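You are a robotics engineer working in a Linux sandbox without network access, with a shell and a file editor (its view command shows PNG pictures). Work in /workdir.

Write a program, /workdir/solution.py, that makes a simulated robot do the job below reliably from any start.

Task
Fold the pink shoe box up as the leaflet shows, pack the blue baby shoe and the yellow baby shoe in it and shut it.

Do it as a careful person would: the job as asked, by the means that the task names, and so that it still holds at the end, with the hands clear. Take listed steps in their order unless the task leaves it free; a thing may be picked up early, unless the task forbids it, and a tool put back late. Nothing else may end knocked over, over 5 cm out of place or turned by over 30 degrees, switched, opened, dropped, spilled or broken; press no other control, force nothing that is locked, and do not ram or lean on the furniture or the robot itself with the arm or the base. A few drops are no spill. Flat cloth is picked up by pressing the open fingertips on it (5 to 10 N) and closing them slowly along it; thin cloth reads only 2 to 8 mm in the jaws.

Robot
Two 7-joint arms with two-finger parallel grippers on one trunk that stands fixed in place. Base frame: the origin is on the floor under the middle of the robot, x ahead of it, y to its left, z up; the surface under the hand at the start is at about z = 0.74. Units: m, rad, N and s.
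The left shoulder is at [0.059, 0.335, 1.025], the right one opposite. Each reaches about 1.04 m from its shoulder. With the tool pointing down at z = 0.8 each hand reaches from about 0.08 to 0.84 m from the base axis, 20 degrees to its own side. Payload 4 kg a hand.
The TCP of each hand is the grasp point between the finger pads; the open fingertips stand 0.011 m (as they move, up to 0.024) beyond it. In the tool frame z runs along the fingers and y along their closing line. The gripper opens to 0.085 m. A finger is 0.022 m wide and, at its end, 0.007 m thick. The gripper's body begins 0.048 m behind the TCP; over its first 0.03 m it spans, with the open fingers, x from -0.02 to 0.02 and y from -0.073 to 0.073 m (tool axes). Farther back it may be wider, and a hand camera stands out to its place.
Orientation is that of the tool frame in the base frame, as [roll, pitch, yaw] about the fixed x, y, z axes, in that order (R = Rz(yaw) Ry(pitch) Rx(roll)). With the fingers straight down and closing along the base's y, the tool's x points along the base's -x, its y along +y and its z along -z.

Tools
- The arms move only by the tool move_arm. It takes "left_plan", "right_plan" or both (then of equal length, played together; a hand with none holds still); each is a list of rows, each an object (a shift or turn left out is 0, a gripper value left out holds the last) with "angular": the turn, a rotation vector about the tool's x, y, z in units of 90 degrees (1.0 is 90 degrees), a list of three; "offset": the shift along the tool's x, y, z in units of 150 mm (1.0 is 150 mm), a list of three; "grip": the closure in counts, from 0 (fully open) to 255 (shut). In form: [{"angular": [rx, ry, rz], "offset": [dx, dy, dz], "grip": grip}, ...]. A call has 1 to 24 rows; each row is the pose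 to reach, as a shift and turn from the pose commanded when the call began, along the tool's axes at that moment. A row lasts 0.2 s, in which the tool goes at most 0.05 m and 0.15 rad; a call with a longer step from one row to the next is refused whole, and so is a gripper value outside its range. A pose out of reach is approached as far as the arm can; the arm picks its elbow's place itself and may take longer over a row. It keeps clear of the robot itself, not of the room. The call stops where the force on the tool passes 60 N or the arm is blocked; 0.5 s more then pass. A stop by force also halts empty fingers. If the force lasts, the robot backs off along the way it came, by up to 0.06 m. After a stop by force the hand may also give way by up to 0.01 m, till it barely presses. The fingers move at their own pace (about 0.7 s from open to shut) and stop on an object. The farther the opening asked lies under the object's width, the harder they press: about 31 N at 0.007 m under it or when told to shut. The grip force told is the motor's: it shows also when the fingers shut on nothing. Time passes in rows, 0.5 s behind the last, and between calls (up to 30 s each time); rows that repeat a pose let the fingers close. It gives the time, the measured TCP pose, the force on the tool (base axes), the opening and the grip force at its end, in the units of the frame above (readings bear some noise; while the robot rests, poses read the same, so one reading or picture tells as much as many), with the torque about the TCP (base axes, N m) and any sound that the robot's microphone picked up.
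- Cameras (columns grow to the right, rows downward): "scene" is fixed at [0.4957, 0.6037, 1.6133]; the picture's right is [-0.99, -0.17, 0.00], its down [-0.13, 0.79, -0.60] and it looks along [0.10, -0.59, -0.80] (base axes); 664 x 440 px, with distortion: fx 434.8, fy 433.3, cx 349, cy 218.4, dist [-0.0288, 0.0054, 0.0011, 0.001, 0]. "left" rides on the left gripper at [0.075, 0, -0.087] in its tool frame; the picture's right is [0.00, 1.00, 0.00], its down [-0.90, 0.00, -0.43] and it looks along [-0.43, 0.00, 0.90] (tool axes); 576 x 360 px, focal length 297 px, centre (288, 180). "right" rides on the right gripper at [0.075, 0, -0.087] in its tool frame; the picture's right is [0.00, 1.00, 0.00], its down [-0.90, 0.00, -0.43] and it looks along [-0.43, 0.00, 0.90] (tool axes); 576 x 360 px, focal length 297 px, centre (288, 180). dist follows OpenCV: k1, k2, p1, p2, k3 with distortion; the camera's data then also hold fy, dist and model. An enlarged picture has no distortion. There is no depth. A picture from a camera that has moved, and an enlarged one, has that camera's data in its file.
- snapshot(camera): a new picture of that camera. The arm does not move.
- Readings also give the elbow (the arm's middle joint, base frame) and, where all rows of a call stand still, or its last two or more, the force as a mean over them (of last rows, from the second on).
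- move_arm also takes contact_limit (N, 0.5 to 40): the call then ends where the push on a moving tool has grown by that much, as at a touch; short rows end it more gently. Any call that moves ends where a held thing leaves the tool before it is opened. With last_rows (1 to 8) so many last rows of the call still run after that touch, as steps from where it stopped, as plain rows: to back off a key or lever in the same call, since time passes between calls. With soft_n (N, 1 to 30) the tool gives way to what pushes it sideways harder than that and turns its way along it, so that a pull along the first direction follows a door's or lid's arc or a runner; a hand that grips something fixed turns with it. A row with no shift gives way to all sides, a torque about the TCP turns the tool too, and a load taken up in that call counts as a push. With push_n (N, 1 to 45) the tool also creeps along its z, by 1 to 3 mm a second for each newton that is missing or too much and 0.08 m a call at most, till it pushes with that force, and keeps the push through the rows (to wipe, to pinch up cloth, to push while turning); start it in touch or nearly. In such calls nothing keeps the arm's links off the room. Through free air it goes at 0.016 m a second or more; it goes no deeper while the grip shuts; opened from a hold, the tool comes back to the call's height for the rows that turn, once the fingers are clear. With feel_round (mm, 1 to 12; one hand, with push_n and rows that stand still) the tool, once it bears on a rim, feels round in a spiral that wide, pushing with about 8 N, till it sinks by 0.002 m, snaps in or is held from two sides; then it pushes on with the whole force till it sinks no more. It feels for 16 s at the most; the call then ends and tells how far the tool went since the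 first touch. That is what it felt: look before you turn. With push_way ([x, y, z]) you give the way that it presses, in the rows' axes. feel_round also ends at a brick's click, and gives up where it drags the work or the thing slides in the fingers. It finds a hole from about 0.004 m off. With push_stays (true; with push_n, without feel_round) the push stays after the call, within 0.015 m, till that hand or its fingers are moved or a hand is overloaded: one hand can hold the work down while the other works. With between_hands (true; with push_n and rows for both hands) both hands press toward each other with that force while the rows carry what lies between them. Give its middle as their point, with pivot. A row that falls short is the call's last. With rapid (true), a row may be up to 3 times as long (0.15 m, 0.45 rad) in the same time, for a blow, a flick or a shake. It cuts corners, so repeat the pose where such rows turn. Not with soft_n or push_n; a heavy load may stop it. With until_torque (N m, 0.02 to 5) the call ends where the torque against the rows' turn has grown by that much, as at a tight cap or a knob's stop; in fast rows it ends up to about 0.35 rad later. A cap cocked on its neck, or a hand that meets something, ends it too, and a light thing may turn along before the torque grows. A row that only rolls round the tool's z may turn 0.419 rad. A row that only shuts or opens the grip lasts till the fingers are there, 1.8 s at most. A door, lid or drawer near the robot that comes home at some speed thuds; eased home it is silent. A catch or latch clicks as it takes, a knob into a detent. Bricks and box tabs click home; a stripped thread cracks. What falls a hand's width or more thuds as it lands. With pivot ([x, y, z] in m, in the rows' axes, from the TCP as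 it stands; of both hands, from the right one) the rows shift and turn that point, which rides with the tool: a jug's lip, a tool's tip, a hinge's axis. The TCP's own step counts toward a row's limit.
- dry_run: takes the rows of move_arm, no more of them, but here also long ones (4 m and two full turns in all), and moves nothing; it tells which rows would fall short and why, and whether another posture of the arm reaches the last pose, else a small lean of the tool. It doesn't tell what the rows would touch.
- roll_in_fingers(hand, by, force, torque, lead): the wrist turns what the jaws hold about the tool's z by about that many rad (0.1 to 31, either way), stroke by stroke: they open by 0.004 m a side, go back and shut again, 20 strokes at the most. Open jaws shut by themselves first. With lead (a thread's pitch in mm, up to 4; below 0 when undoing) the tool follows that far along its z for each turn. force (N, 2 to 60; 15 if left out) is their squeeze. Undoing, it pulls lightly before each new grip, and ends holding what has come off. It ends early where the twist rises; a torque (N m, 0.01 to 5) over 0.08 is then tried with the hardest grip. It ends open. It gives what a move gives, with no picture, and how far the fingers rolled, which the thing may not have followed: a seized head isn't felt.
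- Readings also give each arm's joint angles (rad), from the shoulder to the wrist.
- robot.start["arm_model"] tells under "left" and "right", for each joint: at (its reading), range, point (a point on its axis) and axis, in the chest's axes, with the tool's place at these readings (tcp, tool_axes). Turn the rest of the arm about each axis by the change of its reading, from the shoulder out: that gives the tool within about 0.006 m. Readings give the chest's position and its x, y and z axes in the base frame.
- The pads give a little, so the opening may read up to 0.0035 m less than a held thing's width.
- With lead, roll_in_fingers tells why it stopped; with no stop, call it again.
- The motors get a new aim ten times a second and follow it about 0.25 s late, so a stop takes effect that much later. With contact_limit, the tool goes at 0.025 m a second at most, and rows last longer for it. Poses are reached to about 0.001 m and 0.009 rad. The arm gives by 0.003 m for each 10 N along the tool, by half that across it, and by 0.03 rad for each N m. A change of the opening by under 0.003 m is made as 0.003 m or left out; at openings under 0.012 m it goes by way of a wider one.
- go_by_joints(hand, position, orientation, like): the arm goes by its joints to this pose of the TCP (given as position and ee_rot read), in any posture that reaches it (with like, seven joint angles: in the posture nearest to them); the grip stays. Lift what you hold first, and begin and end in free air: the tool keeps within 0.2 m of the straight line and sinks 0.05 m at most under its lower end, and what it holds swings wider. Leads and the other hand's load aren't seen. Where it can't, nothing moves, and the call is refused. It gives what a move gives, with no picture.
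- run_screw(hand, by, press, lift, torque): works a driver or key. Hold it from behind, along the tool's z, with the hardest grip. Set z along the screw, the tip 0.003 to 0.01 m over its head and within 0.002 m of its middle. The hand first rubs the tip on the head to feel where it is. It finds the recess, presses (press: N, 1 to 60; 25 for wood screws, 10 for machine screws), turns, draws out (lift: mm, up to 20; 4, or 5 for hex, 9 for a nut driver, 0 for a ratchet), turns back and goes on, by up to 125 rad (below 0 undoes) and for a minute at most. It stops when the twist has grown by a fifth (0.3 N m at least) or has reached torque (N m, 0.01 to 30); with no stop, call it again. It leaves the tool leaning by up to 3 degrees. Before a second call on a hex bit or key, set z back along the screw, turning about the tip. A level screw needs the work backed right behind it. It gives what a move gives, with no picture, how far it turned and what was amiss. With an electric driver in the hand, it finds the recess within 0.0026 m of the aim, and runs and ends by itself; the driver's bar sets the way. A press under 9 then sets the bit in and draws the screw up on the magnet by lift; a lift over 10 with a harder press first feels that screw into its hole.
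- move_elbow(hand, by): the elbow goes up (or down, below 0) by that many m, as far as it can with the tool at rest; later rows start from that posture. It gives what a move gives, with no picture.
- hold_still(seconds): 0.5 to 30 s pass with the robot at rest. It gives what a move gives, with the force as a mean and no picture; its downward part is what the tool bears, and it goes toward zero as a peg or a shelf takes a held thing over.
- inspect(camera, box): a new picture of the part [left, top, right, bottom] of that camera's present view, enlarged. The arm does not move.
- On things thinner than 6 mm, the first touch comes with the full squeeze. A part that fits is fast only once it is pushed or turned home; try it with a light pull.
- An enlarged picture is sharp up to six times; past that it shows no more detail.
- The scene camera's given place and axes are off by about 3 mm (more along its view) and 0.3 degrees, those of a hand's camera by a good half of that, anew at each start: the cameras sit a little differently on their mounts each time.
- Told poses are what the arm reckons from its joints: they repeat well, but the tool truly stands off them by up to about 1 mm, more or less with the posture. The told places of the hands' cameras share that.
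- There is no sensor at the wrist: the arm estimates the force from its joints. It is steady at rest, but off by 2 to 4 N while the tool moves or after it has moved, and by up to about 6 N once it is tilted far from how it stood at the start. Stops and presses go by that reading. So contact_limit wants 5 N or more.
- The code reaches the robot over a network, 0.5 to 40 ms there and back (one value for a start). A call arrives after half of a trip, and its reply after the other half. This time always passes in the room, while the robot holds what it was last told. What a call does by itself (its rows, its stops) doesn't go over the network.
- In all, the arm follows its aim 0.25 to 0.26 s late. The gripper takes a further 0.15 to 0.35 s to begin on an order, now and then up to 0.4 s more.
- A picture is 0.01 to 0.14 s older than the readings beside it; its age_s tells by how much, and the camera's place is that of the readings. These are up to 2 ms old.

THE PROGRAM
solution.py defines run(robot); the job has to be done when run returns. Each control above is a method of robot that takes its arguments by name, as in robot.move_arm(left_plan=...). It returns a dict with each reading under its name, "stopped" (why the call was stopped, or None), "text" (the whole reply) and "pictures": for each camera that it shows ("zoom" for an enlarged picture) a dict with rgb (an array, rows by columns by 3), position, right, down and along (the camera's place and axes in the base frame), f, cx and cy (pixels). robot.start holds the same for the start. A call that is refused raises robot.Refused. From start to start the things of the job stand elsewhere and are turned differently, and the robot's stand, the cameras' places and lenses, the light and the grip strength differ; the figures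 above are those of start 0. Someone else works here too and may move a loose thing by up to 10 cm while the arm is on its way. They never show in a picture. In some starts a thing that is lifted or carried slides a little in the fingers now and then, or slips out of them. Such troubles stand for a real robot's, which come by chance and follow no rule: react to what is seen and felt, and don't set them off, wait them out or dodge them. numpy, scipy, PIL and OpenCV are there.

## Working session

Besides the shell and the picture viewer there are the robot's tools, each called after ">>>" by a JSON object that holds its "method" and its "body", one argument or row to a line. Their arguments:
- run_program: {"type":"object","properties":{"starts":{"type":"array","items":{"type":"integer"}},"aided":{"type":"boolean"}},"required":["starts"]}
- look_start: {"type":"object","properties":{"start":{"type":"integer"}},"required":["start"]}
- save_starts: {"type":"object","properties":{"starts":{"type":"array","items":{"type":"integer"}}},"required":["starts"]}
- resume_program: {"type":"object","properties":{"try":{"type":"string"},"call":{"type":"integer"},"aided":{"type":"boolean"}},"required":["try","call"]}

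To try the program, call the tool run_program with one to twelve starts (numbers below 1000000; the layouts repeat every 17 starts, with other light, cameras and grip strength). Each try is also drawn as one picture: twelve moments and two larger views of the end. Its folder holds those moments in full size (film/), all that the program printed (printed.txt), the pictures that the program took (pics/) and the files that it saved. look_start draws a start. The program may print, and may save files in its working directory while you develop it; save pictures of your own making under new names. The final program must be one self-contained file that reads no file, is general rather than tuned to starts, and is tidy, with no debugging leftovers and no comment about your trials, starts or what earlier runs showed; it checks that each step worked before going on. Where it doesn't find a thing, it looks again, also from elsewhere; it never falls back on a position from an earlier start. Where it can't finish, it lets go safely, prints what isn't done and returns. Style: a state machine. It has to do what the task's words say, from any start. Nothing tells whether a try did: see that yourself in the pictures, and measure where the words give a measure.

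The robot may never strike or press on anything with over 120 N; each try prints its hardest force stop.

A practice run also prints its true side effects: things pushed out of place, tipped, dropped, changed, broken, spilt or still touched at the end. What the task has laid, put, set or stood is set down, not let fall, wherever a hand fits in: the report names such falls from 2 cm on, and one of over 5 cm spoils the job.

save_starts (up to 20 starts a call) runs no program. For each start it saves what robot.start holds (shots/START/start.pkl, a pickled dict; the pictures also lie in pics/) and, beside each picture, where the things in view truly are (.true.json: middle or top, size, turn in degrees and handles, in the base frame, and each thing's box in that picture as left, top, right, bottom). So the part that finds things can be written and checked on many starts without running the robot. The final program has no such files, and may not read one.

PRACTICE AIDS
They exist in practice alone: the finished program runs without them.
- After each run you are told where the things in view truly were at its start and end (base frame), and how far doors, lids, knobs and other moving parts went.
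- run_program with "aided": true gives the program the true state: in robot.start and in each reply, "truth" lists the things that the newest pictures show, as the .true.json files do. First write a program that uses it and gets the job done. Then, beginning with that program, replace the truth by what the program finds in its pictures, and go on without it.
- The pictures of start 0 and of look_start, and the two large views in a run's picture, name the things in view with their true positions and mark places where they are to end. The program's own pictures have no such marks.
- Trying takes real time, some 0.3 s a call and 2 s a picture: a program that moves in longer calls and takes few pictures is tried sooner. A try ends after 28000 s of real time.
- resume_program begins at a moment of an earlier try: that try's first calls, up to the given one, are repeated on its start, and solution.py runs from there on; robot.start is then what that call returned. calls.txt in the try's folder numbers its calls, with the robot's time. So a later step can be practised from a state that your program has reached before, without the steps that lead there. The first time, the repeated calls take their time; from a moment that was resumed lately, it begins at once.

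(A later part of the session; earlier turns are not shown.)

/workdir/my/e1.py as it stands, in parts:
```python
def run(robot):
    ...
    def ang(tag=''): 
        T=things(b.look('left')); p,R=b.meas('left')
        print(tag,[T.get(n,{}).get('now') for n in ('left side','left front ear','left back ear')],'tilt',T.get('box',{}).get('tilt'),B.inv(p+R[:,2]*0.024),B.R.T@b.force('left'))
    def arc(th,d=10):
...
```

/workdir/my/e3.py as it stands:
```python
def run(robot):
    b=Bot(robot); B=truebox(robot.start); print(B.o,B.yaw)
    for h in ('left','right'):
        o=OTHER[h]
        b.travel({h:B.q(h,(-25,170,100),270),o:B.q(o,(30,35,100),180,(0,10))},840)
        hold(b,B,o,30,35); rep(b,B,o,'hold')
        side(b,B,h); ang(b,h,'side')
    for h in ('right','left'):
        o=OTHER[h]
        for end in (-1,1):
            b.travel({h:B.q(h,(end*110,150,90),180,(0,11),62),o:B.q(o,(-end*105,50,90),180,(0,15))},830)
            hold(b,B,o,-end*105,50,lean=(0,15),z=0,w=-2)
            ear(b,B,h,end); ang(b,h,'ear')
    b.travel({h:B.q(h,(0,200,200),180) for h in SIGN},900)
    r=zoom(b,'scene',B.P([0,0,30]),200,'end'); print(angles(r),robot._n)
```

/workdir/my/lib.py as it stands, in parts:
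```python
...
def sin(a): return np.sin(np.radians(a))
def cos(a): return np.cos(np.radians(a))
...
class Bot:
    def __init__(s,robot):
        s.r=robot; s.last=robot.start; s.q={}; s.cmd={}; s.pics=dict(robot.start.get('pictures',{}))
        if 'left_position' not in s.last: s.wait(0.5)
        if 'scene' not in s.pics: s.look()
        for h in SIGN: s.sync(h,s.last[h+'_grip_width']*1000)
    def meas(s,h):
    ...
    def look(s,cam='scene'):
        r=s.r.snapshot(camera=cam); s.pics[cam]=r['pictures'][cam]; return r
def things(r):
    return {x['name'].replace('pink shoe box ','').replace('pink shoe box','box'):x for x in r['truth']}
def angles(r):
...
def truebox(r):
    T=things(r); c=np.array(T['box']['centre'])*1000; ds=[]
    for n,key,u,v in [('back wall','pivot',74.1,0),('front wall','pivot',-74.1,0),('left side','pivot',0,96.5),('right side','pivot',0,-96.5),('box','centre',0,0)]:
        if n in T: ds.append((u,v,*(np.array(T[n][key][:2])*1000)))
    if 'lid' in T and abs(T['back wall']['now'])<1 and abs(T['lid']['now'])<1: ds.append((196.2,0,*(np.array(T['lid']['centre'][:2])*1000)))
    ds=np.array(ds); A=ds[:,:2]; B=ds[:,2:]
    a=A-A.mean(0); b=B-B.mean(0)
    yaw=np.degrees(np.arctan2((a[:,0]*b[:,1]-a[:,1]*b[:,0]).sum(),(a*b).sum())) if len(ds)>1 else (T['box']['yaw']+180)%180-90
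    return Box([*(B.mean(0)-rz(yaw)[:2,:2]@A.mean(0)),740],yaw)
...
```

View /workdir/my/t.png

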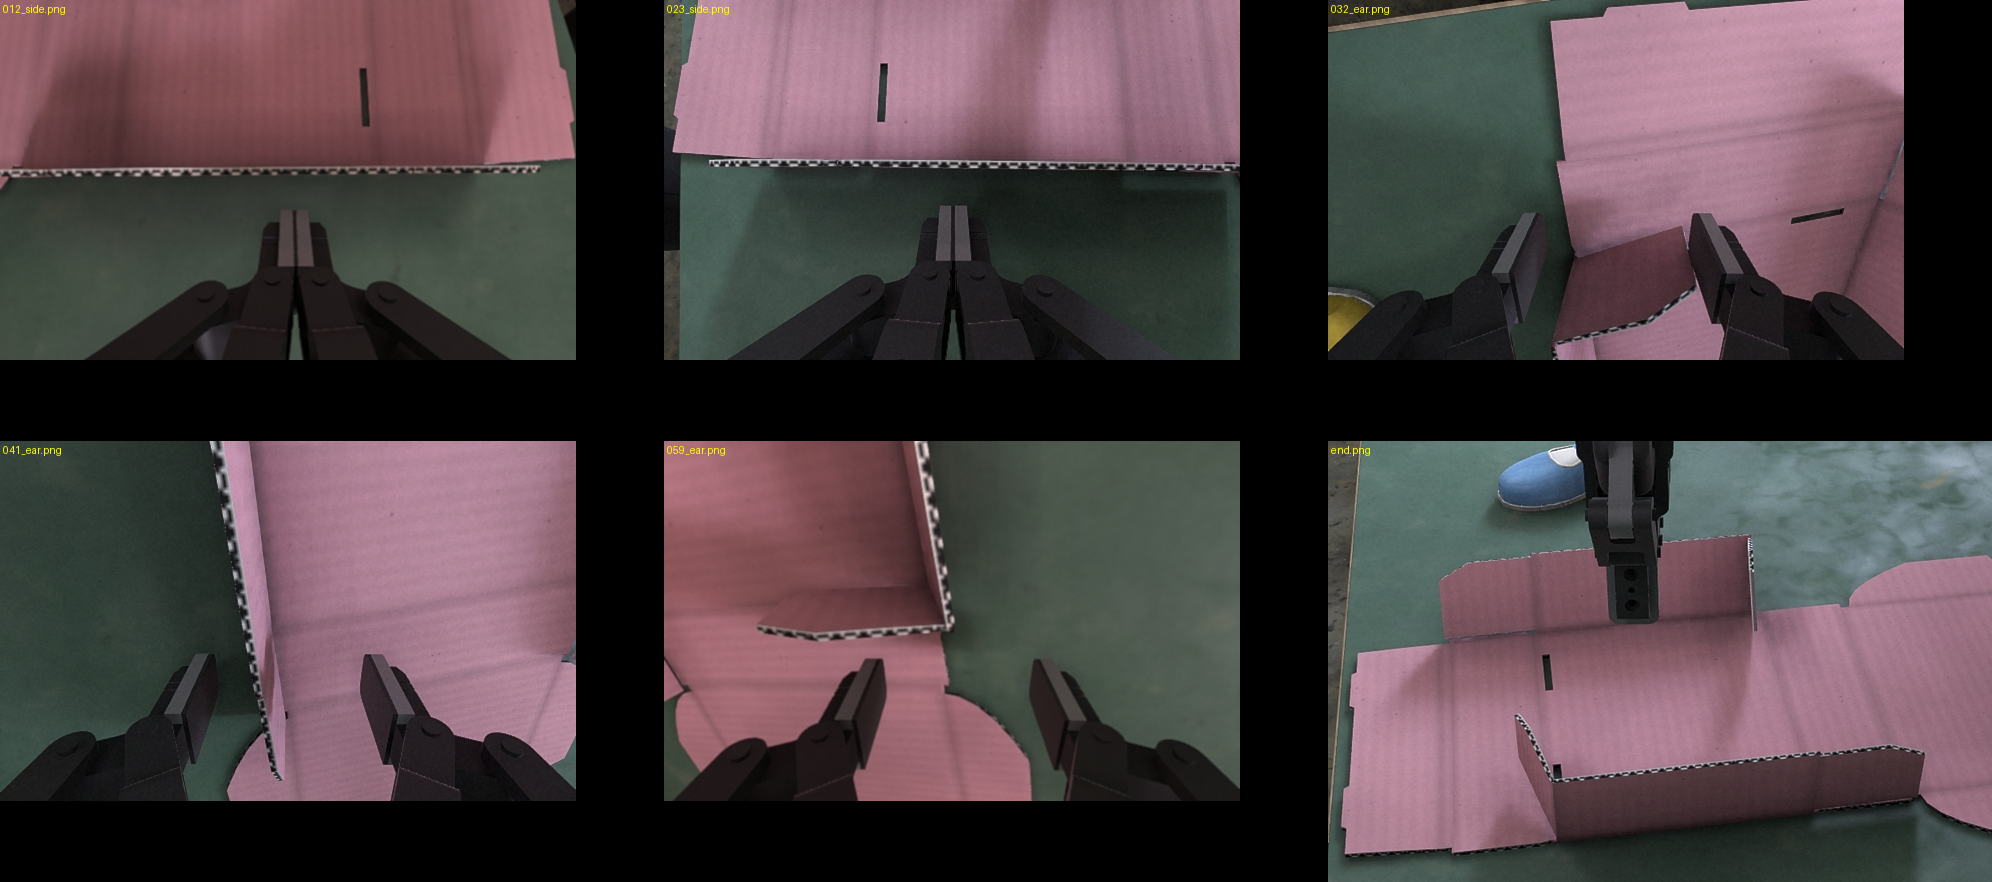

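```bash
cd /workdir; cat > my/replica.py <<'E'
"""Offline stand-in for the robot (my own rough model), for checking paths and clearances."""
import numpy as np, mujoco, cv2, pickle, sys
from scipy.spatial.transform import Rotation as Rot
from scipy.spatial import ConvexHull
from PIL import Image
def reach(gap): return 24-56.93+np.sqrt(57.15**2-(gap/2-5)**2)
def mir(P): return [(u,-v) for u,v in P]
def sym(P): return P+mir(P)
EAR=[(70.7,99.3),(130.7,99.3),(130.7,137.5),(111,147.8),(70.7,147.8)]
WING=[(134,91.8),(136,101),(142,110),(152,119),(167,128),(183,137),(242,137),(259,91.8)]
SIDE=[(-70.7,96.5),(70.7,96.5),(70.7,150),(-70.7,150)]
FE=[(-u,v) for u,v in EAR]
PAN=[('box',None,(0,0),None,sym([(-74.1,96.5),(74.1,96.5)]),0),
('left side','box',(0,96.5),(1,0,0),SIDE,141),('right side','box',(0,-96.5),(-1,0,0),mir(SIDE),141),
('left back ear','left side',(70.7,123),(0,-1,0),EAR,49),('right back ear','right side',(70.7,-123),(0,-1,0),mir(EAR),49),
('left front ear','left side',(-70.7,123),(0,1,0),FE,49),('right front ear','right side',(-70.7,-123),(0,1,0),mir(FE),49),
('front wall','box',(-74.1,0),(0,1,0),sym([(-74.1,97.8),(-127.2,97.8)]),195),
('wall top','front wall',(-127.2,0),(0,1,0),sym([(-127.2,94),(-134.1,94)]),188),
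('inner wall','wall top',(-134.1,0),(0,1,0),sym([(-134.1,94),(-184.7,91)]),188),
('back wall','box',(74.1,0),(0,-1,0),sym([(74.1,97.2),(127.1,97.2)]),195),
('lid','back wall',(127.1,0),(0,-1,0),sym([(127.1,92),(265.1,92)]),185),
('left lid wing','lid',(196,91.8),(1,0,0),WING,125),('right lid wing','lid',(196,-91.8),(-1,0,0),mir(WING),125),
('lid flap','lid',(265.1,0),(0,-1,0),sym([(265.1,88),(309.6,82)]),176)]
def S(a): return ' '.join('%.6g'%x for x in np.ravel(a))
def build(o,yaw,shoes):
    assets=[]
    def mesh(n,V): assets.append(f'<mesh name="{n}" vertex="{S(np.array(V)*1e-3)}"/>')
    def body(name,pp):
        n,par,piv,ax,out,L=[p for p in PAN if p[0]==name][0]
        mesh(n,[(u-piv[0],v-piv[1],w) for u,v in out for w in (-1.5,1.5)])
        j=f'<joint name="{n}" axis="{S(ax)}" stiffness="1" damping="{L*1e-5}" armature="2e-5"/>' if par else '<freejoint/>'
        pos=S(np.array([piv[0]-pp[0],piv[1]-pp[1],0])*1e-3) if par else S(np.array([o[0],o[1],741.5])*1e-3)
        return f'<body name="{n}" pos="{pos}" euler="0 0 {0 if par else yaw}">{j}<geom name="{n}" type="mesh" mesh="{n}" density="170" friction="0.45" rgba="0.9 0.55 0.65 1"/>'+''.join(body(p[0],piv) for p in PAN if p[1]==n)+'</body>'
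    box=body('box',(0,0)); hands='';act=''
    for s,t in ((1,'p'),(-1,'m')):
        mesh('pad'+t,[(x*10.6,s*y,z) for x in (-1,1) for y,z in ((0,0),(4.5,0),(7.2,-3),(7.2,-37.5),(0,-37.5))])
        mesh('back'+t,[(x*7.5,s*y,z) for x in (-1,1) for y,z in ((6,-5),(11,-5),(13,-10),(13,-40),(6,-40))])
        mesh('knuck'+t,[(x*13.5,s*y,z) for x in (-1,1) for y,z in ((1,-38),(13,-36),(31,-43),(33,-53),(1,-50))])
    for i,h in enumerate(('left','right')):
        G=lambda n,a,c='0.25 0.25 0.28 1': f'<geom name="{h} {n}" {a} contype="{2<<i}" conaffinity="1" priority="1" friction="0.8" mass="0.01" rgba="{c}"/>'
        B=lambda n,lo,hi: G(n,f'type="box" pos="{S((np.array(lo)+hi)/2e3)}" size="{S((np.array(hi)-lo)/2e3)}"')
        f=''
        for s,t in ((1,'p'),(-1,'m')):
            f+=f'<body name="{h}f{t}" gravcomp="1"><joint name="{h}y{t}" type="slide" axis="0 {s} 0" armature="0.3" damping="40"/><joint name="{h}z{t}" type="slide" axis="0 0 1" armature="0.3" damping="100"/>'+G('pad'+t,f'type="mesh" mesh="pad{t}"','0.6 0.6 0.65 1')+G('back'+t,f'type="mesh" mesh="back{t}"')+G('knuck'+t,f'type="mesh" mesh="knuck{t}"')+'</body>'
            f+=G('outer'+t,'type="box" size="0.015 0.006 0.03" pos="0 0.01 0" euler="10 0 0"')+G('inner'+t,'type="box" size="0.0195 0.006 0.033" pos="0 0.01 0" euler="10 0 0"')
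            act+=f'<position name="{h}y{t}" joint="{h}y{t}" kp="9000" forcerange="-31 31"/><position name="{h}z{t}" joint="{h}z{t}" kp="30000"/>'
        js=''.join(f'<joint name="{h}t{k}" type="slide" axis="{S(np.eye(3)[k])}" armature="1" damping="60"/>' for k in range(3))+''.join(f'<joint name="{h}r{k}" axis="{S(np.eye(3)[k])}" armature="0.02" damping="2"/>' for k in range(3))
        act+=''.join(f'<position name="{h}t{k}" joint="{h}t{k}" kp="{(1300,1300,2300)[k]}"/>' for k in range(3))+''.join(f'<position name="{h}r{k}" joint="{h}r{k}" kp="60"/>' for k in range(3))
        hands+=f'<body name="{h}0" gravcomp="1">{js}<inertial pos="0 0 0" mass="0.1" diaginertia="1e-3 1e-3 1e-3"/><body name="{h}" euler="180 0 0" gravcomp="1">'+B('palm',(-20,-38,-103),(20,38,-48))+G('base','type="cylinder" size="0.04 0.11" pos="0 0 -0.213"','0.85 0.85 0.85 1')+B('pod',(-57,-18,-120),(-30,18,-85))+B('cam',(66,-14,-115),(98,14,-84))+B('module',(30,-45,-167),(80,45,-140))+f+'</body></body>'
    sh=''.join(f'<body name="shoe{k}" pos="{x/1e3} {y/1e3} 0.7555" euler="0 0 {a}"><freejoint/><geom name="shoe{k}" type="box" size="0.0525 0.022 0.0155" mass="0.03" rgba="{c} 1"/></body>' for k,((x,y,a),c) in enumerate(zip(shoes,('0.3 0.5 0.9','0.9 0.8 0.2'))))
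    lf=Rot.from_euler('z',yaw,degrees=True).apply([0.37+0.078,0,0.134])+[o[0]/1e3,o[1]/1e3,0.74]
    xml=f'''<mujoco><option timestep="0.001" integrator="implicitfast" cone="elliptic" impratio="5"><flag midphase="disable" multiccd="enable"/></option>
    <default><geom solref="0.004 1" solimp="0.95 0.99 0.0005"/></default><asset>{''.join(assets)}</asset><worldbody>
    <geom name="table" type="plane" pos="0 0 0.74" size="2 2 0.1" friction="0.5"/>
    <body pos="{S(lf)}" euler="0 0 {yaw}"><geom name="leaflet" type="box" size="0.002 0.21 0.155" euler="0 30 0" rgba="0.9 0.9 0.85 1"/></body>{box}{hands}{sh}</worldbody><actuator>{act}</actuator></mujoco>'''
    return mujoco.MjModel.from_xml_string(xml)
class Replica:
    class Refused(Exception): pass
    def __init__(s,o=(441,15),yaw=0,shoes=(),sets=None,ratio=0.6,My=1.0):
        s.m=m=build(o,yaw,shoes); s.d=d=mujoco.MjData(m); s._n=0; s.o=np.array([o[0],o[1],740])/1e3; s.yaw=yaw; s.ratio=ratio; s.My=My
        s.names=[p[0] for p in PAN[1:]]; s.L=np.array([p[5] for p in PAN[1:]])*1e-3
        s.j=np.array([m.joint(n).id for n in s.names]); s.a=m.jnt_qposadr[s.j]
        s.rest=np.zeros(len(s.j)); s.mx=np.zeros(len(s.j)); s.latched=False; s.frames=[]; s.nextf=0; s.every=None; s.views=[(200,30)]
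        for n,a in (sets or {}).items():
            for k,nn in enumerate(s.names):
                if nn.endswith(n): s.rest[k]=a; s.mx[k]=a/ratio; d.qpos[s.a[k]]=np.radians(a)
        s.cmd={}; s.gap={}; s.gaim={}; s.eul={}; s.seen={}
        for h,y in (('left',0.2),('right',-0.2)):
            s.cmd[h]=(np.array([0.45,y,1.0]),np.diag([-1.,1,-1])); s.gap[h]=s.gaim[h]=85.; s.eul[h]=np.array([0,0,np.pi])
            s.aim(h,*s.cmd[h])
        for i in range(m.nu): d.qpos[m.jnt_qposadr[m.actuator_trnid[i,0]]]=d.ctrl[i]
        s.hg={h:[g for g in range(m.ngeom) if (m.geom(g).name or '').startswith(h+' ') and m.geom_contype[g]>1] for h in s.cmd}
        s.crease(); mujoco.mj_forward(m,d); s.start=s.read(True); s.start['pictures']={'scene':None}
    def aim(s,h,p,R):
        m,d=s.m,s.d
        e=Rot.from_matrix(R@np.diag([1,-1,-1])).as_euler('XYZ'); e[2]=s.eul[h][2]+(e[2]-s.eul[h][2]+np.pi)%(2*np.pi)-np.pi; s.eul[h]=e
        i=m.actuator(h+'t0').id; d.ctrl[i:i+3]=p; d.ctrl[i+3:i+6]=e
        s.gap[h]+=np.clip(s.gaim[h]-s.gap[h],-1.2,1.2); g=s.gap[h]
        ga=max(0,(d.joint(h+'yp').qpos[0]+d.joint(h+'ym').qpos[0])*1e3) if d.time>0 else g; z=reach(min(ga,85)); k=ga/85
        for sg,t in ((1,'p'),(-1,'m')):
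            d.actuator(h+'y'+t).ctrl=g/2e3; d.actuator(h+'z'+t).ctrl=z/1e3
            for n,A,Bv in (('outer',(ga/2+26,z-48),(60+8*np.sin(k*np.pi/2),-62-26*k)),('inner',(ga/2+7,z-44),(13,-78))):
                A=np.array(A);Bv=np.array(Bv); gm=m.geom(f'{h} {n}{t}'); c=(A+Bv)/2e3; gm.pos=[0,sg*c[0],c[1]]
                a=np.arctan2(-sg*(A-Bv)[0],(A-Bv)[1]); gm.quat=[np.cos(a/2),np.sin(a/2),0,0]; gm.size[2]=np.linalg.norm(A-Bv)/2e3+0.004
    def crease(s):
        th=np.degrees(s.d.qpos[s.a]); s.mx=np.maximum(s.mx,np.abs(th))
        e=8.7+(1.04-s.ratio)*np.maximum(0,s.mx-8.7)
        s.rest=np.clip(s.rest,th-e,th+9)
        lim=th-np.maximum(8.7,(1-s.ratio)*s.mx); s.rest+=np.maximum(0,lim-s.rest)*0.01/3
        s.m.jnt_stiffness[s.j]=s.My*s.L/np.radians(e); s.m.qpos_spring[s.a]=np.radians(s.rest)
        k=[s.names.index(n) for n in ('front wall','wall top','inner wall')]
        if not s.latched and abs(th[k].sum()-270)<4 and abs(th[k[0]]-90)<5: s.latched=True; print('   [click]')
        if s.latched: s.m.jnt_stiffness[s.j[k]]=8; s.m.qpos_spring[s.a[k]]=np.pi/2
    def run(s,T,path=None):
        m,d=s.m,s.d; N=int(round(T/0.01))
        for i in range(N):
            for h in s.cmd:
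                if path and h in path:
                    (p0,R0),(p1,R1),w=path[h]; k=(i+1)/N; s.aim(h,p0+(p1-p0)*k,R0@Rot.from_rotvec(w*k).as_matrix())
                elif s.gap[h]!=s.gaim[h] or i==0: s.aim(h,*s.cmd[h])
            s.crease(); mujoco.mj_step(m,d,10)
            if i%5==0: s.watch()
            if s.every and d.time>=s.nextf: s.nextf=d.time+s.every; s.shot()
        dm=min((mujoco.mj_geomDistance(m,d,a,b,0.04,None),a,b) for a in s.hg['left'] for b in s.hg['right'] if np.linalg.norm(d.geom_xpos[a]-d.geom_xpos[b])<m.geom_rbound[a]+m.geom_rbound[b]+0.04) if any(np.linalg.norm(d.geom_xpos[a]-d.geom_xpos[b])<m.geom_rbound[a]+m.geom_rbound[b]+0.04 for a in s.hg['left'] for b in s.hg['right']) else (1,0,0)
        if dm[0]<0.03:
            k='NEAR '+m.geom(dm[1]).name+'/'+m.geom(dm[2]).name; s.seen[k]=min(s.seen.get(k,99),dm[0]*1e3)
    def watch(s):
        m,d=s.m,s.d; f=np.zeros(6); tot={}
        for i in range(d.ncon):
            a,b=d.contact.geom[i]
            if m.geom_contype[a]>1 or m.geom_contype[b]>1:
                if m.geom_contype[a]<=1: a,b=b,a
                mujoco.mj_contactForce(m,d,i,f); k=m.geom(a).name.replace('left ','L').replace('right ','R')+'>'+m.geom(b).name; tot[k]=tot.get(k,0)+f[0]
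        for k,v in tot.items(): s.seen[k]=max(s.seen.get(k,0),v)
    def read(s,truth=False):
        m,d=s.m,s.d; r={'stopped':None,'text':'time:','time':round(d.time,1),'pictures':{}}
        for h in s.cmd:
            r[h+'_position']=d.body(h).xpos.copy(); r[h+'_ee_rot']=Rot.from_matrix(d.body(h).xmat.reshape(3,3)).as_euler('xyz')
            i=m.actuator(h+'t0').id; r[h+'_force']=-d.actuator_force[i:i+3].copy(); r[h+'_grip_width']=max(0,d.joint(h+'yp').qpos[0]+d.joint(h+'ym').qpos[0])
        if truth:
            R=d.body('box').xmat.reshape(3,3)
            r['truth']=[dict(name='pink shoe box',centre=np.round(d.body('box').xpos,3).tolist(),yaw=round(np.degrees(np.arctan2(R[1,0],R[0,0]))-90,1),tilt=round(np.degrees(np.arccos(min(1,R[2,2])))))]
            for n,a in zip(s.names,s.a): r['truth'].append(dict(name='pink shoe box '+n,now=np.degrees(d.qpos[a]),pivot=d.body(n).xpos.copy(),centre=d.geom(n).xpos.copy()))
        return r
    def done(s):
        s._n+=1
        if s.seen and s.verbose: print('     .',s._n,' '.join(f'{k}:{v:.0f}' for k,v in s.seen.items() if s.verbose>1 or 'pad' not in k or 'leaf' in k or 'shoe' in k or v>35)) if (s.verbose>1 or any('pad' not in k or 'leaf' in k or 'shoe' in k or v>35 for k,v in s.seen.items())) else None
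        s.seen={}
    verbose=1
    def move_arm(s,left_plan=None,right_plan=None,**kw):
        plans={h:p for h,p in (('left',left_plan),('right',right_plan)) if p}; base=dict(s.cmd)
        for i in range(len(next(iter(plans.values())))):
            path={}
            for h,p in plans.items():
                p0,R0=base[h]; new=(p0+R0@np.array(p[i]['offset'])*0.15,R0@Rot.from_rotvec(np.array(p[i]['angular'])*np.pi/2).as_matrix())
                w=Rot.from_matrix(s.cmd[h][1].T@new[1]).as_rotvec()
                if np.linalg.norm(new[0]-s.cmd[h][0])>0.05 or np.linalg.norm(w)>0.15: raise s.Refused('step')
                path[h]=(s.cmd[h],new,w); s.cmd[h]=new; s.gaim[h]=85-p[i]['grip']/3 if p[i]['grip']<255 else -7
            s.run(0.2,path)
        s.run(0.5); s.done(); return s.read()
    def hold_still(s,seconds): s.run(seconds); s.done(); return s.read()
    def snapshot(s,camera):
        s._n+=1; r=s.read(True); r['pictures']={camera:{'rgb':np.zeros((4,4,3),'u1')}}; s.shot(); return r
    def shot(s):
        for az,el in s.views: s.frames.append(s.draw(az,el))
    scale=1.25; centre=(30,0,70)
    def draw(s,az,el,W=400,H=300):
        m,d=s.m,s.d; az=np.radians(az+s.yaw); el=np.radians(el)
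        z=np.array([np.cos(az)*np.cos(el),np.sin(az)*np.cos(el),np.sin(el)]); x=np.array([-np.sin(az),np.cos(az),0]); C=np.array([x,-np.cross(z,x),z])
        c0=s.o+Rot.from_euler('z',s.yaw,degrees=True).apply(s.centre)/1e3
        im=np.full((H,W,3),(70,110,90),'u1'); zb=np.full((H,W),-1e9)
        for g in range(1,m.ngeom):
            t=m.geom_type[g]; sz=m.geom_size[g]
            if m.geom(g).name=='leaflet' and np.cos(az-np.radians(s.yaw))>0.3: continue
            if t==7: k=m.geom_dataid[g]; V=m.mesh_vert[m.mesh_vertadr[k]:m.mesh_vertadr[k]+m.mesh_vertnum[k]]
            elif t==6: V=np.array([(a,b,c) for a in (-1,1) for b in (-1,1) for c in (-1,1)])*sz
            else: V=np.array([(sz[0]*np.cos(a),sz[0]*np.sin(a),c*sz[1]) for a in np.arange(10)*0.628 for c in (-1,1)])
            P=((V@d.geom_xmat[g].reshape(3,3).T+d.geom_xpos[g]-c0)@C.T)*1e3*s.scale+[W/2,H/2,0]
            hull=ConvexHull(P)
            for f,eq in zip(hull.simplices,hull.equations):
                if eq[2]<1e-3: continue
                T=P[f]; lo=np.clip(np.floor(T[:,:2].min(0)).astype(int),0,[W,H]); hi=np.clip(np.ceil(T[:,:2].max(0)).astype(int)+1,0,[W,H])
                if (hi<=lo).any(): continue
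                mk=np.zeros((hi[1]-lo[1],hi[0]-lo[0]),'u1'); cv2.fillConvexPoly(mk,np.round((T[:,:2]-lo)*16).astype('i4'),1,8,4)
                yy,xx=np.mgrid[lo[1]:hi[1],lo[0]:hi[0]]; zz=np.clip(-(eq[0]*xx+eq[1]*yy+eq[3])/eq[2],T[:,2].min(),T[:,2].max())
                sl=np.s_[lo[1]:hi[1],lo[0]:hi[0]]; ok=(mk>0)&(zz>zb[sl]); zb[sl][ok]=zz[ok]
                im[sl][ok]=m.geom_rgba[g,:3]*255*np.clip(0.6+0.4*(eq[:3]@[0.5,-0.6,0.62]),0.25,1)
        e=cv2.morphologyEx(np.clip(zb,-1e4,1e4).astype('f4'),cv2.MORPH_GRADIENT,np.ones((2,2)))>8; im[e]=im[e]//3
        cv2.putText(im,f'{s._n} {d.time:.1f}s',(3,13),0,0.45,(255,255,0),1); return im
    def save(s,name='/workdir/my/t.png',cols=4,sel=None):
        F=s.frames if sel is None else s.frames[sel]
        if not F: return
        F=F+[F[0]*0]*(-len(F)%cols); Image.fromarray(np.vstack([np.hstack(F[i:i+cols]) for i in range(0,len(F),cols)])).save(name)
E
cat > my/rr.py <<'E'
import sys,os,time; sys.path.insert(0,'/workdir/my')
from replica import Replica
os.makedirs('/tmp/rr',exist_ok=True)
src=''.join(open('/workdir/'+f).read() for f in ['my/lib.py','my/steps.py']+sys.argv[1:2])
os.chdir('/tmp/rr'); G={}; exec(compile(src,'x','exec'),G); G['zoom']=lambda b,*a,**k:b.look()
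r=Replica(**G.get('REPLICA',{}))
for k,v in G.get('VIEW',{}).items(): setattr(r,k,v)
t=time.time()
try: G['run'](r)
finally: r.save(); print('real',round(time.time()-t),'sim',round(r.d.time))
E
python3 my/rr.py my/e3.py
```

```text
[441.  15. 740.] 2.698406847077325e-16
hold r tip [ 30.  -35.2   2.7] cmd [ 30. -35.  -9.] F [ 0.  -0.3 27. ] w 0 n 3 t 6.1
preload l tip [-25.3 159.9   0. ] cmd [-25.  151.6  -0.3] F [-0.3 10.7  0.8] w 0 n 5 t 9.5
lifted l tip [-25.4 136.8  44. ] cmd [-25.  129.2  40.1] F [-0.5  9.8  8.8] w 0 n 6 t 12.4
over l tip [-25.1  76.8  27.9] cmd [-25.   74.   26.5] F [-0.1  3.6  3.2] w 0 n 9 t 24.0
side n 11 Lside=76 | box [0.441, 0.012, 0.741] -89.4 tilt 0
hold l tip [30.  35.2  2.7] cmd [30. 35. -9.] F [-0.   0.3 26.9] w 0 n 14 t 31.8
preload r tip [ -26.  -161.8    0. ] cmd [ -25.  -151.6   -0.3] F [ -1.3 -13.1   0.8] w 0 n 16 t 35.2
lifted r tip [ -25.4 -133.3   41.8] cmd [ -25.  -129.2   40.1] F [-0.6 -5.3  3.8] w 0 n 17 t 38.1
over r tip [-25.1 -77.1  28.2] cmd [-25.  -74.   26.5] F [-0.2 -4.   3.8] w 0 n 20 t 49.7
side n 22 Lside=76 Rside=77 | box [0.441, 0.017, 0.741] -90.5 tilt 0
     . 25 Louterp>left back ear:1
     . 26 Louterp>left back ear:0
     . 27 Louterp>left back ear:0 Rbackp>right front ear:2
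[-5.8 38.7]
     . 28 Louterp>left back ear:1
     . 29 Louterp>left back ear:0
ear r tip [-28.9 -91.1  30.1] cmd [-28.7 -91.3  30. ] F [-0.2  0.3  0.1] w 24.1 n 29 t 67.2
     . 30 Louterp>left back ear:1
ear n 31 Lside=72 Rfront_ear=57 Rside=74 | box [0.444, 0.006, 0.741] -86.5 tilt 0
     . 32 Louterp>left back ear:0
     . 33 Louterp>left front ear:0
     . 34 Louterp>left front ear:2
     . 35 Louterp>left front ear:0
     . 36 Louterp>left front ear:1 Rbackp>right back ear:2
[-5.8 38.7]
     . 37 Louterp>left front ear:1
     . 38 Louterp>left front ear:1
ear r tip [ 29.1 -92.6  30. ] cmd [ 28.7 -91.3  30. ] F [ 0.5 -1.5 -0.1] w 24.3 n 38 t 83.9
     . 39 Louterp>left front ear:1
ear n 40 Lfront_ear=-2 Lside=63 Rback_ear=52 Rfront_ear=66 Rside=76 | box [0.442, 0.007, 0.741] -86.8 tilt 0
     . 41 Louterp>left front ear:0
     . 42 Rbackm>right back ear:45 Routerm>right back ear:12
     . 43 Routerm>right back ear:26
     . 44 Routerm>right back ear:24
     . 45 Routerm>right back ear:21 Lbackm>left front ear:3 Lbackm>left side:3
[-5.8 38.7]
     . 46 Lbackm>left side:3 Routerm>right back ear:13
     . 47 Lbackm>left side:1 Routerm>right back ear:2
ear l tip [-29.   92.1  29.9] cmd [-28.7  91.3  30. ] F [-0.4  1.  -0.2] w 23.9 n 47 t 100.0
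     . 48 Lbackm>left side:3 Routerm>right back ear:2 Lbackm>left front ear:0
ear n 49 Lside=98 Rback_ear=28 Rfront_ear=66 Rside=77 | box [0.424, -0.017, 0.741] -89.1 tilt 0
     . 50 Lbackm>left side:1
     . 54 Lbackm>left back ear:1
[-5.8 38.7]
     . 55 Lbackm>left back ear:0
ear l tip [28.7 91.3 30. ] cmd [28.7 91.3 30. ] F [ 0. -0. -0.] w 24.0 n 56 t 116.7
     . 57 Lbackm>left side:1 Lbackm>left back ear:1
ear n 58 Lback_ear=2 Lside=75 Rback_ear=29 Rfront_ear=66 Rside=77 | box [0.432, -0.048, 0.741] -83.3 tilt 0
     . 59 Lbackm>left back ear:0
Lside=71 Rback_ear=29 Rfront_ear=66 Rside=77 | box [0.432, -0.049, 0.741] -83.3 tilt 0 60
real 25 sim 121
```

```bash
cd /workdir; ls; ls my; ls runs; cat my/lib.py
```

```text
my
pics
runs
shots
solution.py
start0
blank.png
e1.py
e2.py
e3.py
geo.py
hand.png
leaf.png
lib.py
mk.sh
rect.py
replica.py
rr.py
scenes0.png
scenes1.png
scenes2.png
steps.py
summ.py
t.png
tile.py
002_start6
003_start15
004_start15
005_start15
006_start15
007_start15
008_start15
009_start15
010_start15
011_start15
012_start15
013_start15
import numpy as np
from scipy.spatial.transform import Rotation as Rot
from PIL import Image
np.set_printoptions(precision=1,suppress=True,linewidth=200)
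MM=1e-3
SIGN={'left':1,'right':-1}; OTHER={'left':'right','right':'left'}
def sin(a): return np.sin(np.radians(a))
def cos(a): return np.cos(np.radians(a))
def rv(v): return Rot.from_rotvec(v).as_matrix()
def rz(a): return rv([0,0,np.radians(a)])
def logR(R): return Rot.from_matrix(R).as_rotvec()
def reach(gap): return 24-56.93+np.sqrt(57.15**2-(gap/2-5)**2)
def axes(q):
    return rv(np.radians([-q[5],q[4],0]))@rz(q[3])@np.diag([1.,-1,-1])
def tcp(q):
    R=axes(q); return (q[:3]-R[:,2]*reach(q[6]))*MM,R
class Box:
    def __init__(s,o,yaw): s.o=np.array(o,float); s.yaw=yaw; s.R=rz(yaw)
    def P(s,p): return s.o+s.R@np.asarray(p,float)
    def inv(s,p): return s.R.T@(np.asarray(p)-s.o)
    def q(s,h,tip,cam=180,lean=(0,0),gap=0):
        """pose written for the left hand; mirrored for the right"""
        g=SIGN[h]; l=s.R@[lean[0],g*lean[1],0]
        return np.array([*s.P([tip[0],g*tip[1],tip[2]]),180+g*(cam-180)+s.yaw,l[0],l[1],gap])
class Bot:
    def __init__(s,robot):
        s.r=robot; s.last=robot.start; s.q={}; s.cmd={}; s.pics=dict(robot.start.get('pictures',{}))
        if 'left_position' not in s.last: s.wait(0.5)
        if 'scene' not in s.pics: s.look()
        for h in SIGN: s.sync(h,s.last[h+'_grip_width']*1000)
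    def meas(s,h):
        return np.array(s.last[h+'_position']),Rot.from_euler('xyz',s.last[h+'_ee_rot']).as_matrix()
    def force(s,h): return np.array(s.last[h+'_force'])
    def tip(s,h):
        p,R=s.meas(h); return p/MM+R[:,2]*reach(min(85,s.last[h+'_grip_width']*1000))
    def sync(s,h,gap=None):
        p,R=s.cmd[h]=s.meas(h)
        gap=min(85,s.q[h][6] if gap is None else gap)
        up=-R[:,2]; a=np.degrees(np.arccos(np.clip(up[2],-1,1))); l=up[:2]/max(1e-9,np.hypot(*up[:2]))*a
        x=rv(np.radians([-l[1],l[0],0])).T@R[:,0]; c=np.degrees(np.arctan2(x[1],x[0]))
        mid=s.q[h][3] if h in s.q else 180+SIGN[h]*125
        s.q[h]=np.array([*(p/MM+R[:,2]*reach(gap)),mid+(c-mid+180)%360-180,*l,gap])
    def rows(s,plans,step,turn,hold):
        rows={h:[] for h in plans}; cur={h:s.q[h] for h in plans}
        for i in range(max(len(v) for v in plans.values())):
            n=1; to={h:v[min(i,len(v)-1)] for h,v in plans.items()}
            for h in plans:
                d=to[h]-cur[h]; ang=np.hypot(d[3],np.hypot(d[4],d[5]))*1.1
                n=max(n,np.ceil((np.linalg.norm(d[:3])+0.42*np.hypot(d[4],d[5]))/step-1e-6),np.ceil(ang/turn-1e-6))
            for h in plans:
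                rows[h]+=[cur[h]+(to[h]-cur[h])*k/n for k in range(1,int(n)+1)]
            cur=to
        return {h:v+[v[-1]]*hold for h,v in rows.items()}
    def move(s,plans,step=40,turn=8,hold=0,**kw):
        rows=s.rows(plans,step,turn,hold)
        for a in range(0,len(next(iter(rows.values()))),24):
            args=dict(kw)
            for h in plans:
                p0,R0=s.cmd[h]; out=[]
                for q in rows[h][a:a+24]:
                    p,R=tcp(q)
                    out.append(dict(offset=(R0.T@(p-p0)/0.15).tolist(),angular=(logR(R0.T@R)/(np.pi/2)).tolist(),grip=int(np.clip(round(255-3*q[6]),0,255))))
                args[h+'_plan']=out
            s.last=s.r.move_arm(**args)
            for h in plans: s.q[h]=rows[h][a:a+24][-1]; s.cmd[h]=tcp(s.q[h])
            extra=[l for l in s.last['text'].split('\n') if not l.startswith(('time','left_','right_','chest','left joints','right joints'))]
            if extra: print('   TEXT',s.r._n,extra)
            if s.last['stopped']:
                for h in plans: s.sync(h)
                return False
        return True
    def travel(s,goals,z,step=40):
        plans={}
        for h,q in goals.items():
            a=s.q[h].copy(); a[2]=max(a[2],z); b=q.copy(); b[2]=max(b[2],z); plans[h]=[a,b,q]
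        return s.move(plans,step=step)
    def wait(s,t): s.last=s.r.hold_still(seconds=t)
    def look(s,cam='scene'):
        r=s.r.snapshot(camera=cam); s.pics[cam]=r['pictures'][cam]; return r
def things(r):
    return {x['name'].replace('pink shoe box ','').replace('pink shoe box','box'):x for x in r['truth']}
def angles(r):
    T=things(r)
    return ' '.join(f"{n.replace('left ','L').replace('right ','R').replace(' ','_')}={t['now']:.0f}" for n,t in sorted(T.items()) if 'now' in t and abs(t['now'])>0.9)+(f" | box {T['box']['centre']} {T['box']['yaw']} tilt {T['box']['tilt']}" if 'box' in T else '')
def truebox(r):
    T=things(r); c=np.array(T['box']['centre'])*1000; ds=[]
    for n,key,u,v in [('back wall','pivot',74.1,0),('front wall','pivot',-74.1,0),('left side','pivot',0,96.5),('right side','pivot',0,-96.5),('box','centre',0,0)]:
        if n in T: ds.append((u,v,*(np.array(T[n][key][:2])*1000)))
    if 'lid' in T and abs(T['back wall']['now'])<1 and abs(T['lid']['now'])<1: ds.append((196.2,0,*(np.array(T['lid']['centre'][:2])*1000)))
    ds=np.array(ds); A=ds[:,:2]; B=ds[:,2:]
    a=A-A.mean(0); b=B-B.mean(0)
    yaw=np.degrees(np.arctan2((a[:,0]*b[:,1]-a[:,1]*b[:,0]).sum(),(a*b).sum())) if len(ds)>1 else (T['box']['yaw']+180)%180-90
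    return Box([*(B.mean(0)-rz(yaw)[:2,:2]@A.mean(0)),740],yaw)
def zoom(bot,cam,p,half,name=None):
    pic=bot.pics[cam]
    d=p*MM-pic['position']; z=d@pic['along']
    x=pic['cx']+pic['f']*(d@pic['right'])/z; y=pic['cy']+pic['f']*(d@pic['down'])/z
    H,W=pic['rgb'].shape[:2]; a=half*MM*pic['f']/z; b=a*H/W
    r=bot.r.inspect(camera=cam,box=[int(max(0,x-a)),int(max(0,y-b)),int(min(W,x+a)),int(min(H,y+b))])
    if name: Image.fromarray(r['pictures']['zoom']['rgb']).save(name+'.png')
    return r
def rep(b,B,h,tag=''):
    print(tag,h[0],'tip',B.inv(b.tip(h)),'cmd',B.inv(b.q[h][:3]),'F',B.R.T@b.force(h),'w',round(b.last[h+'_grip_width']*1000,1),'n',b.r._n,'t',b.last['time'])
def ang(b,cam,tag=''):
    r=b.look(cam); Image.fromarray(r['pictures'][cam]['rgb']).save(f'{b.r._n:03d}_{tag}.png'); print(tag,'n',b.r._n,angles(r)); return r
```

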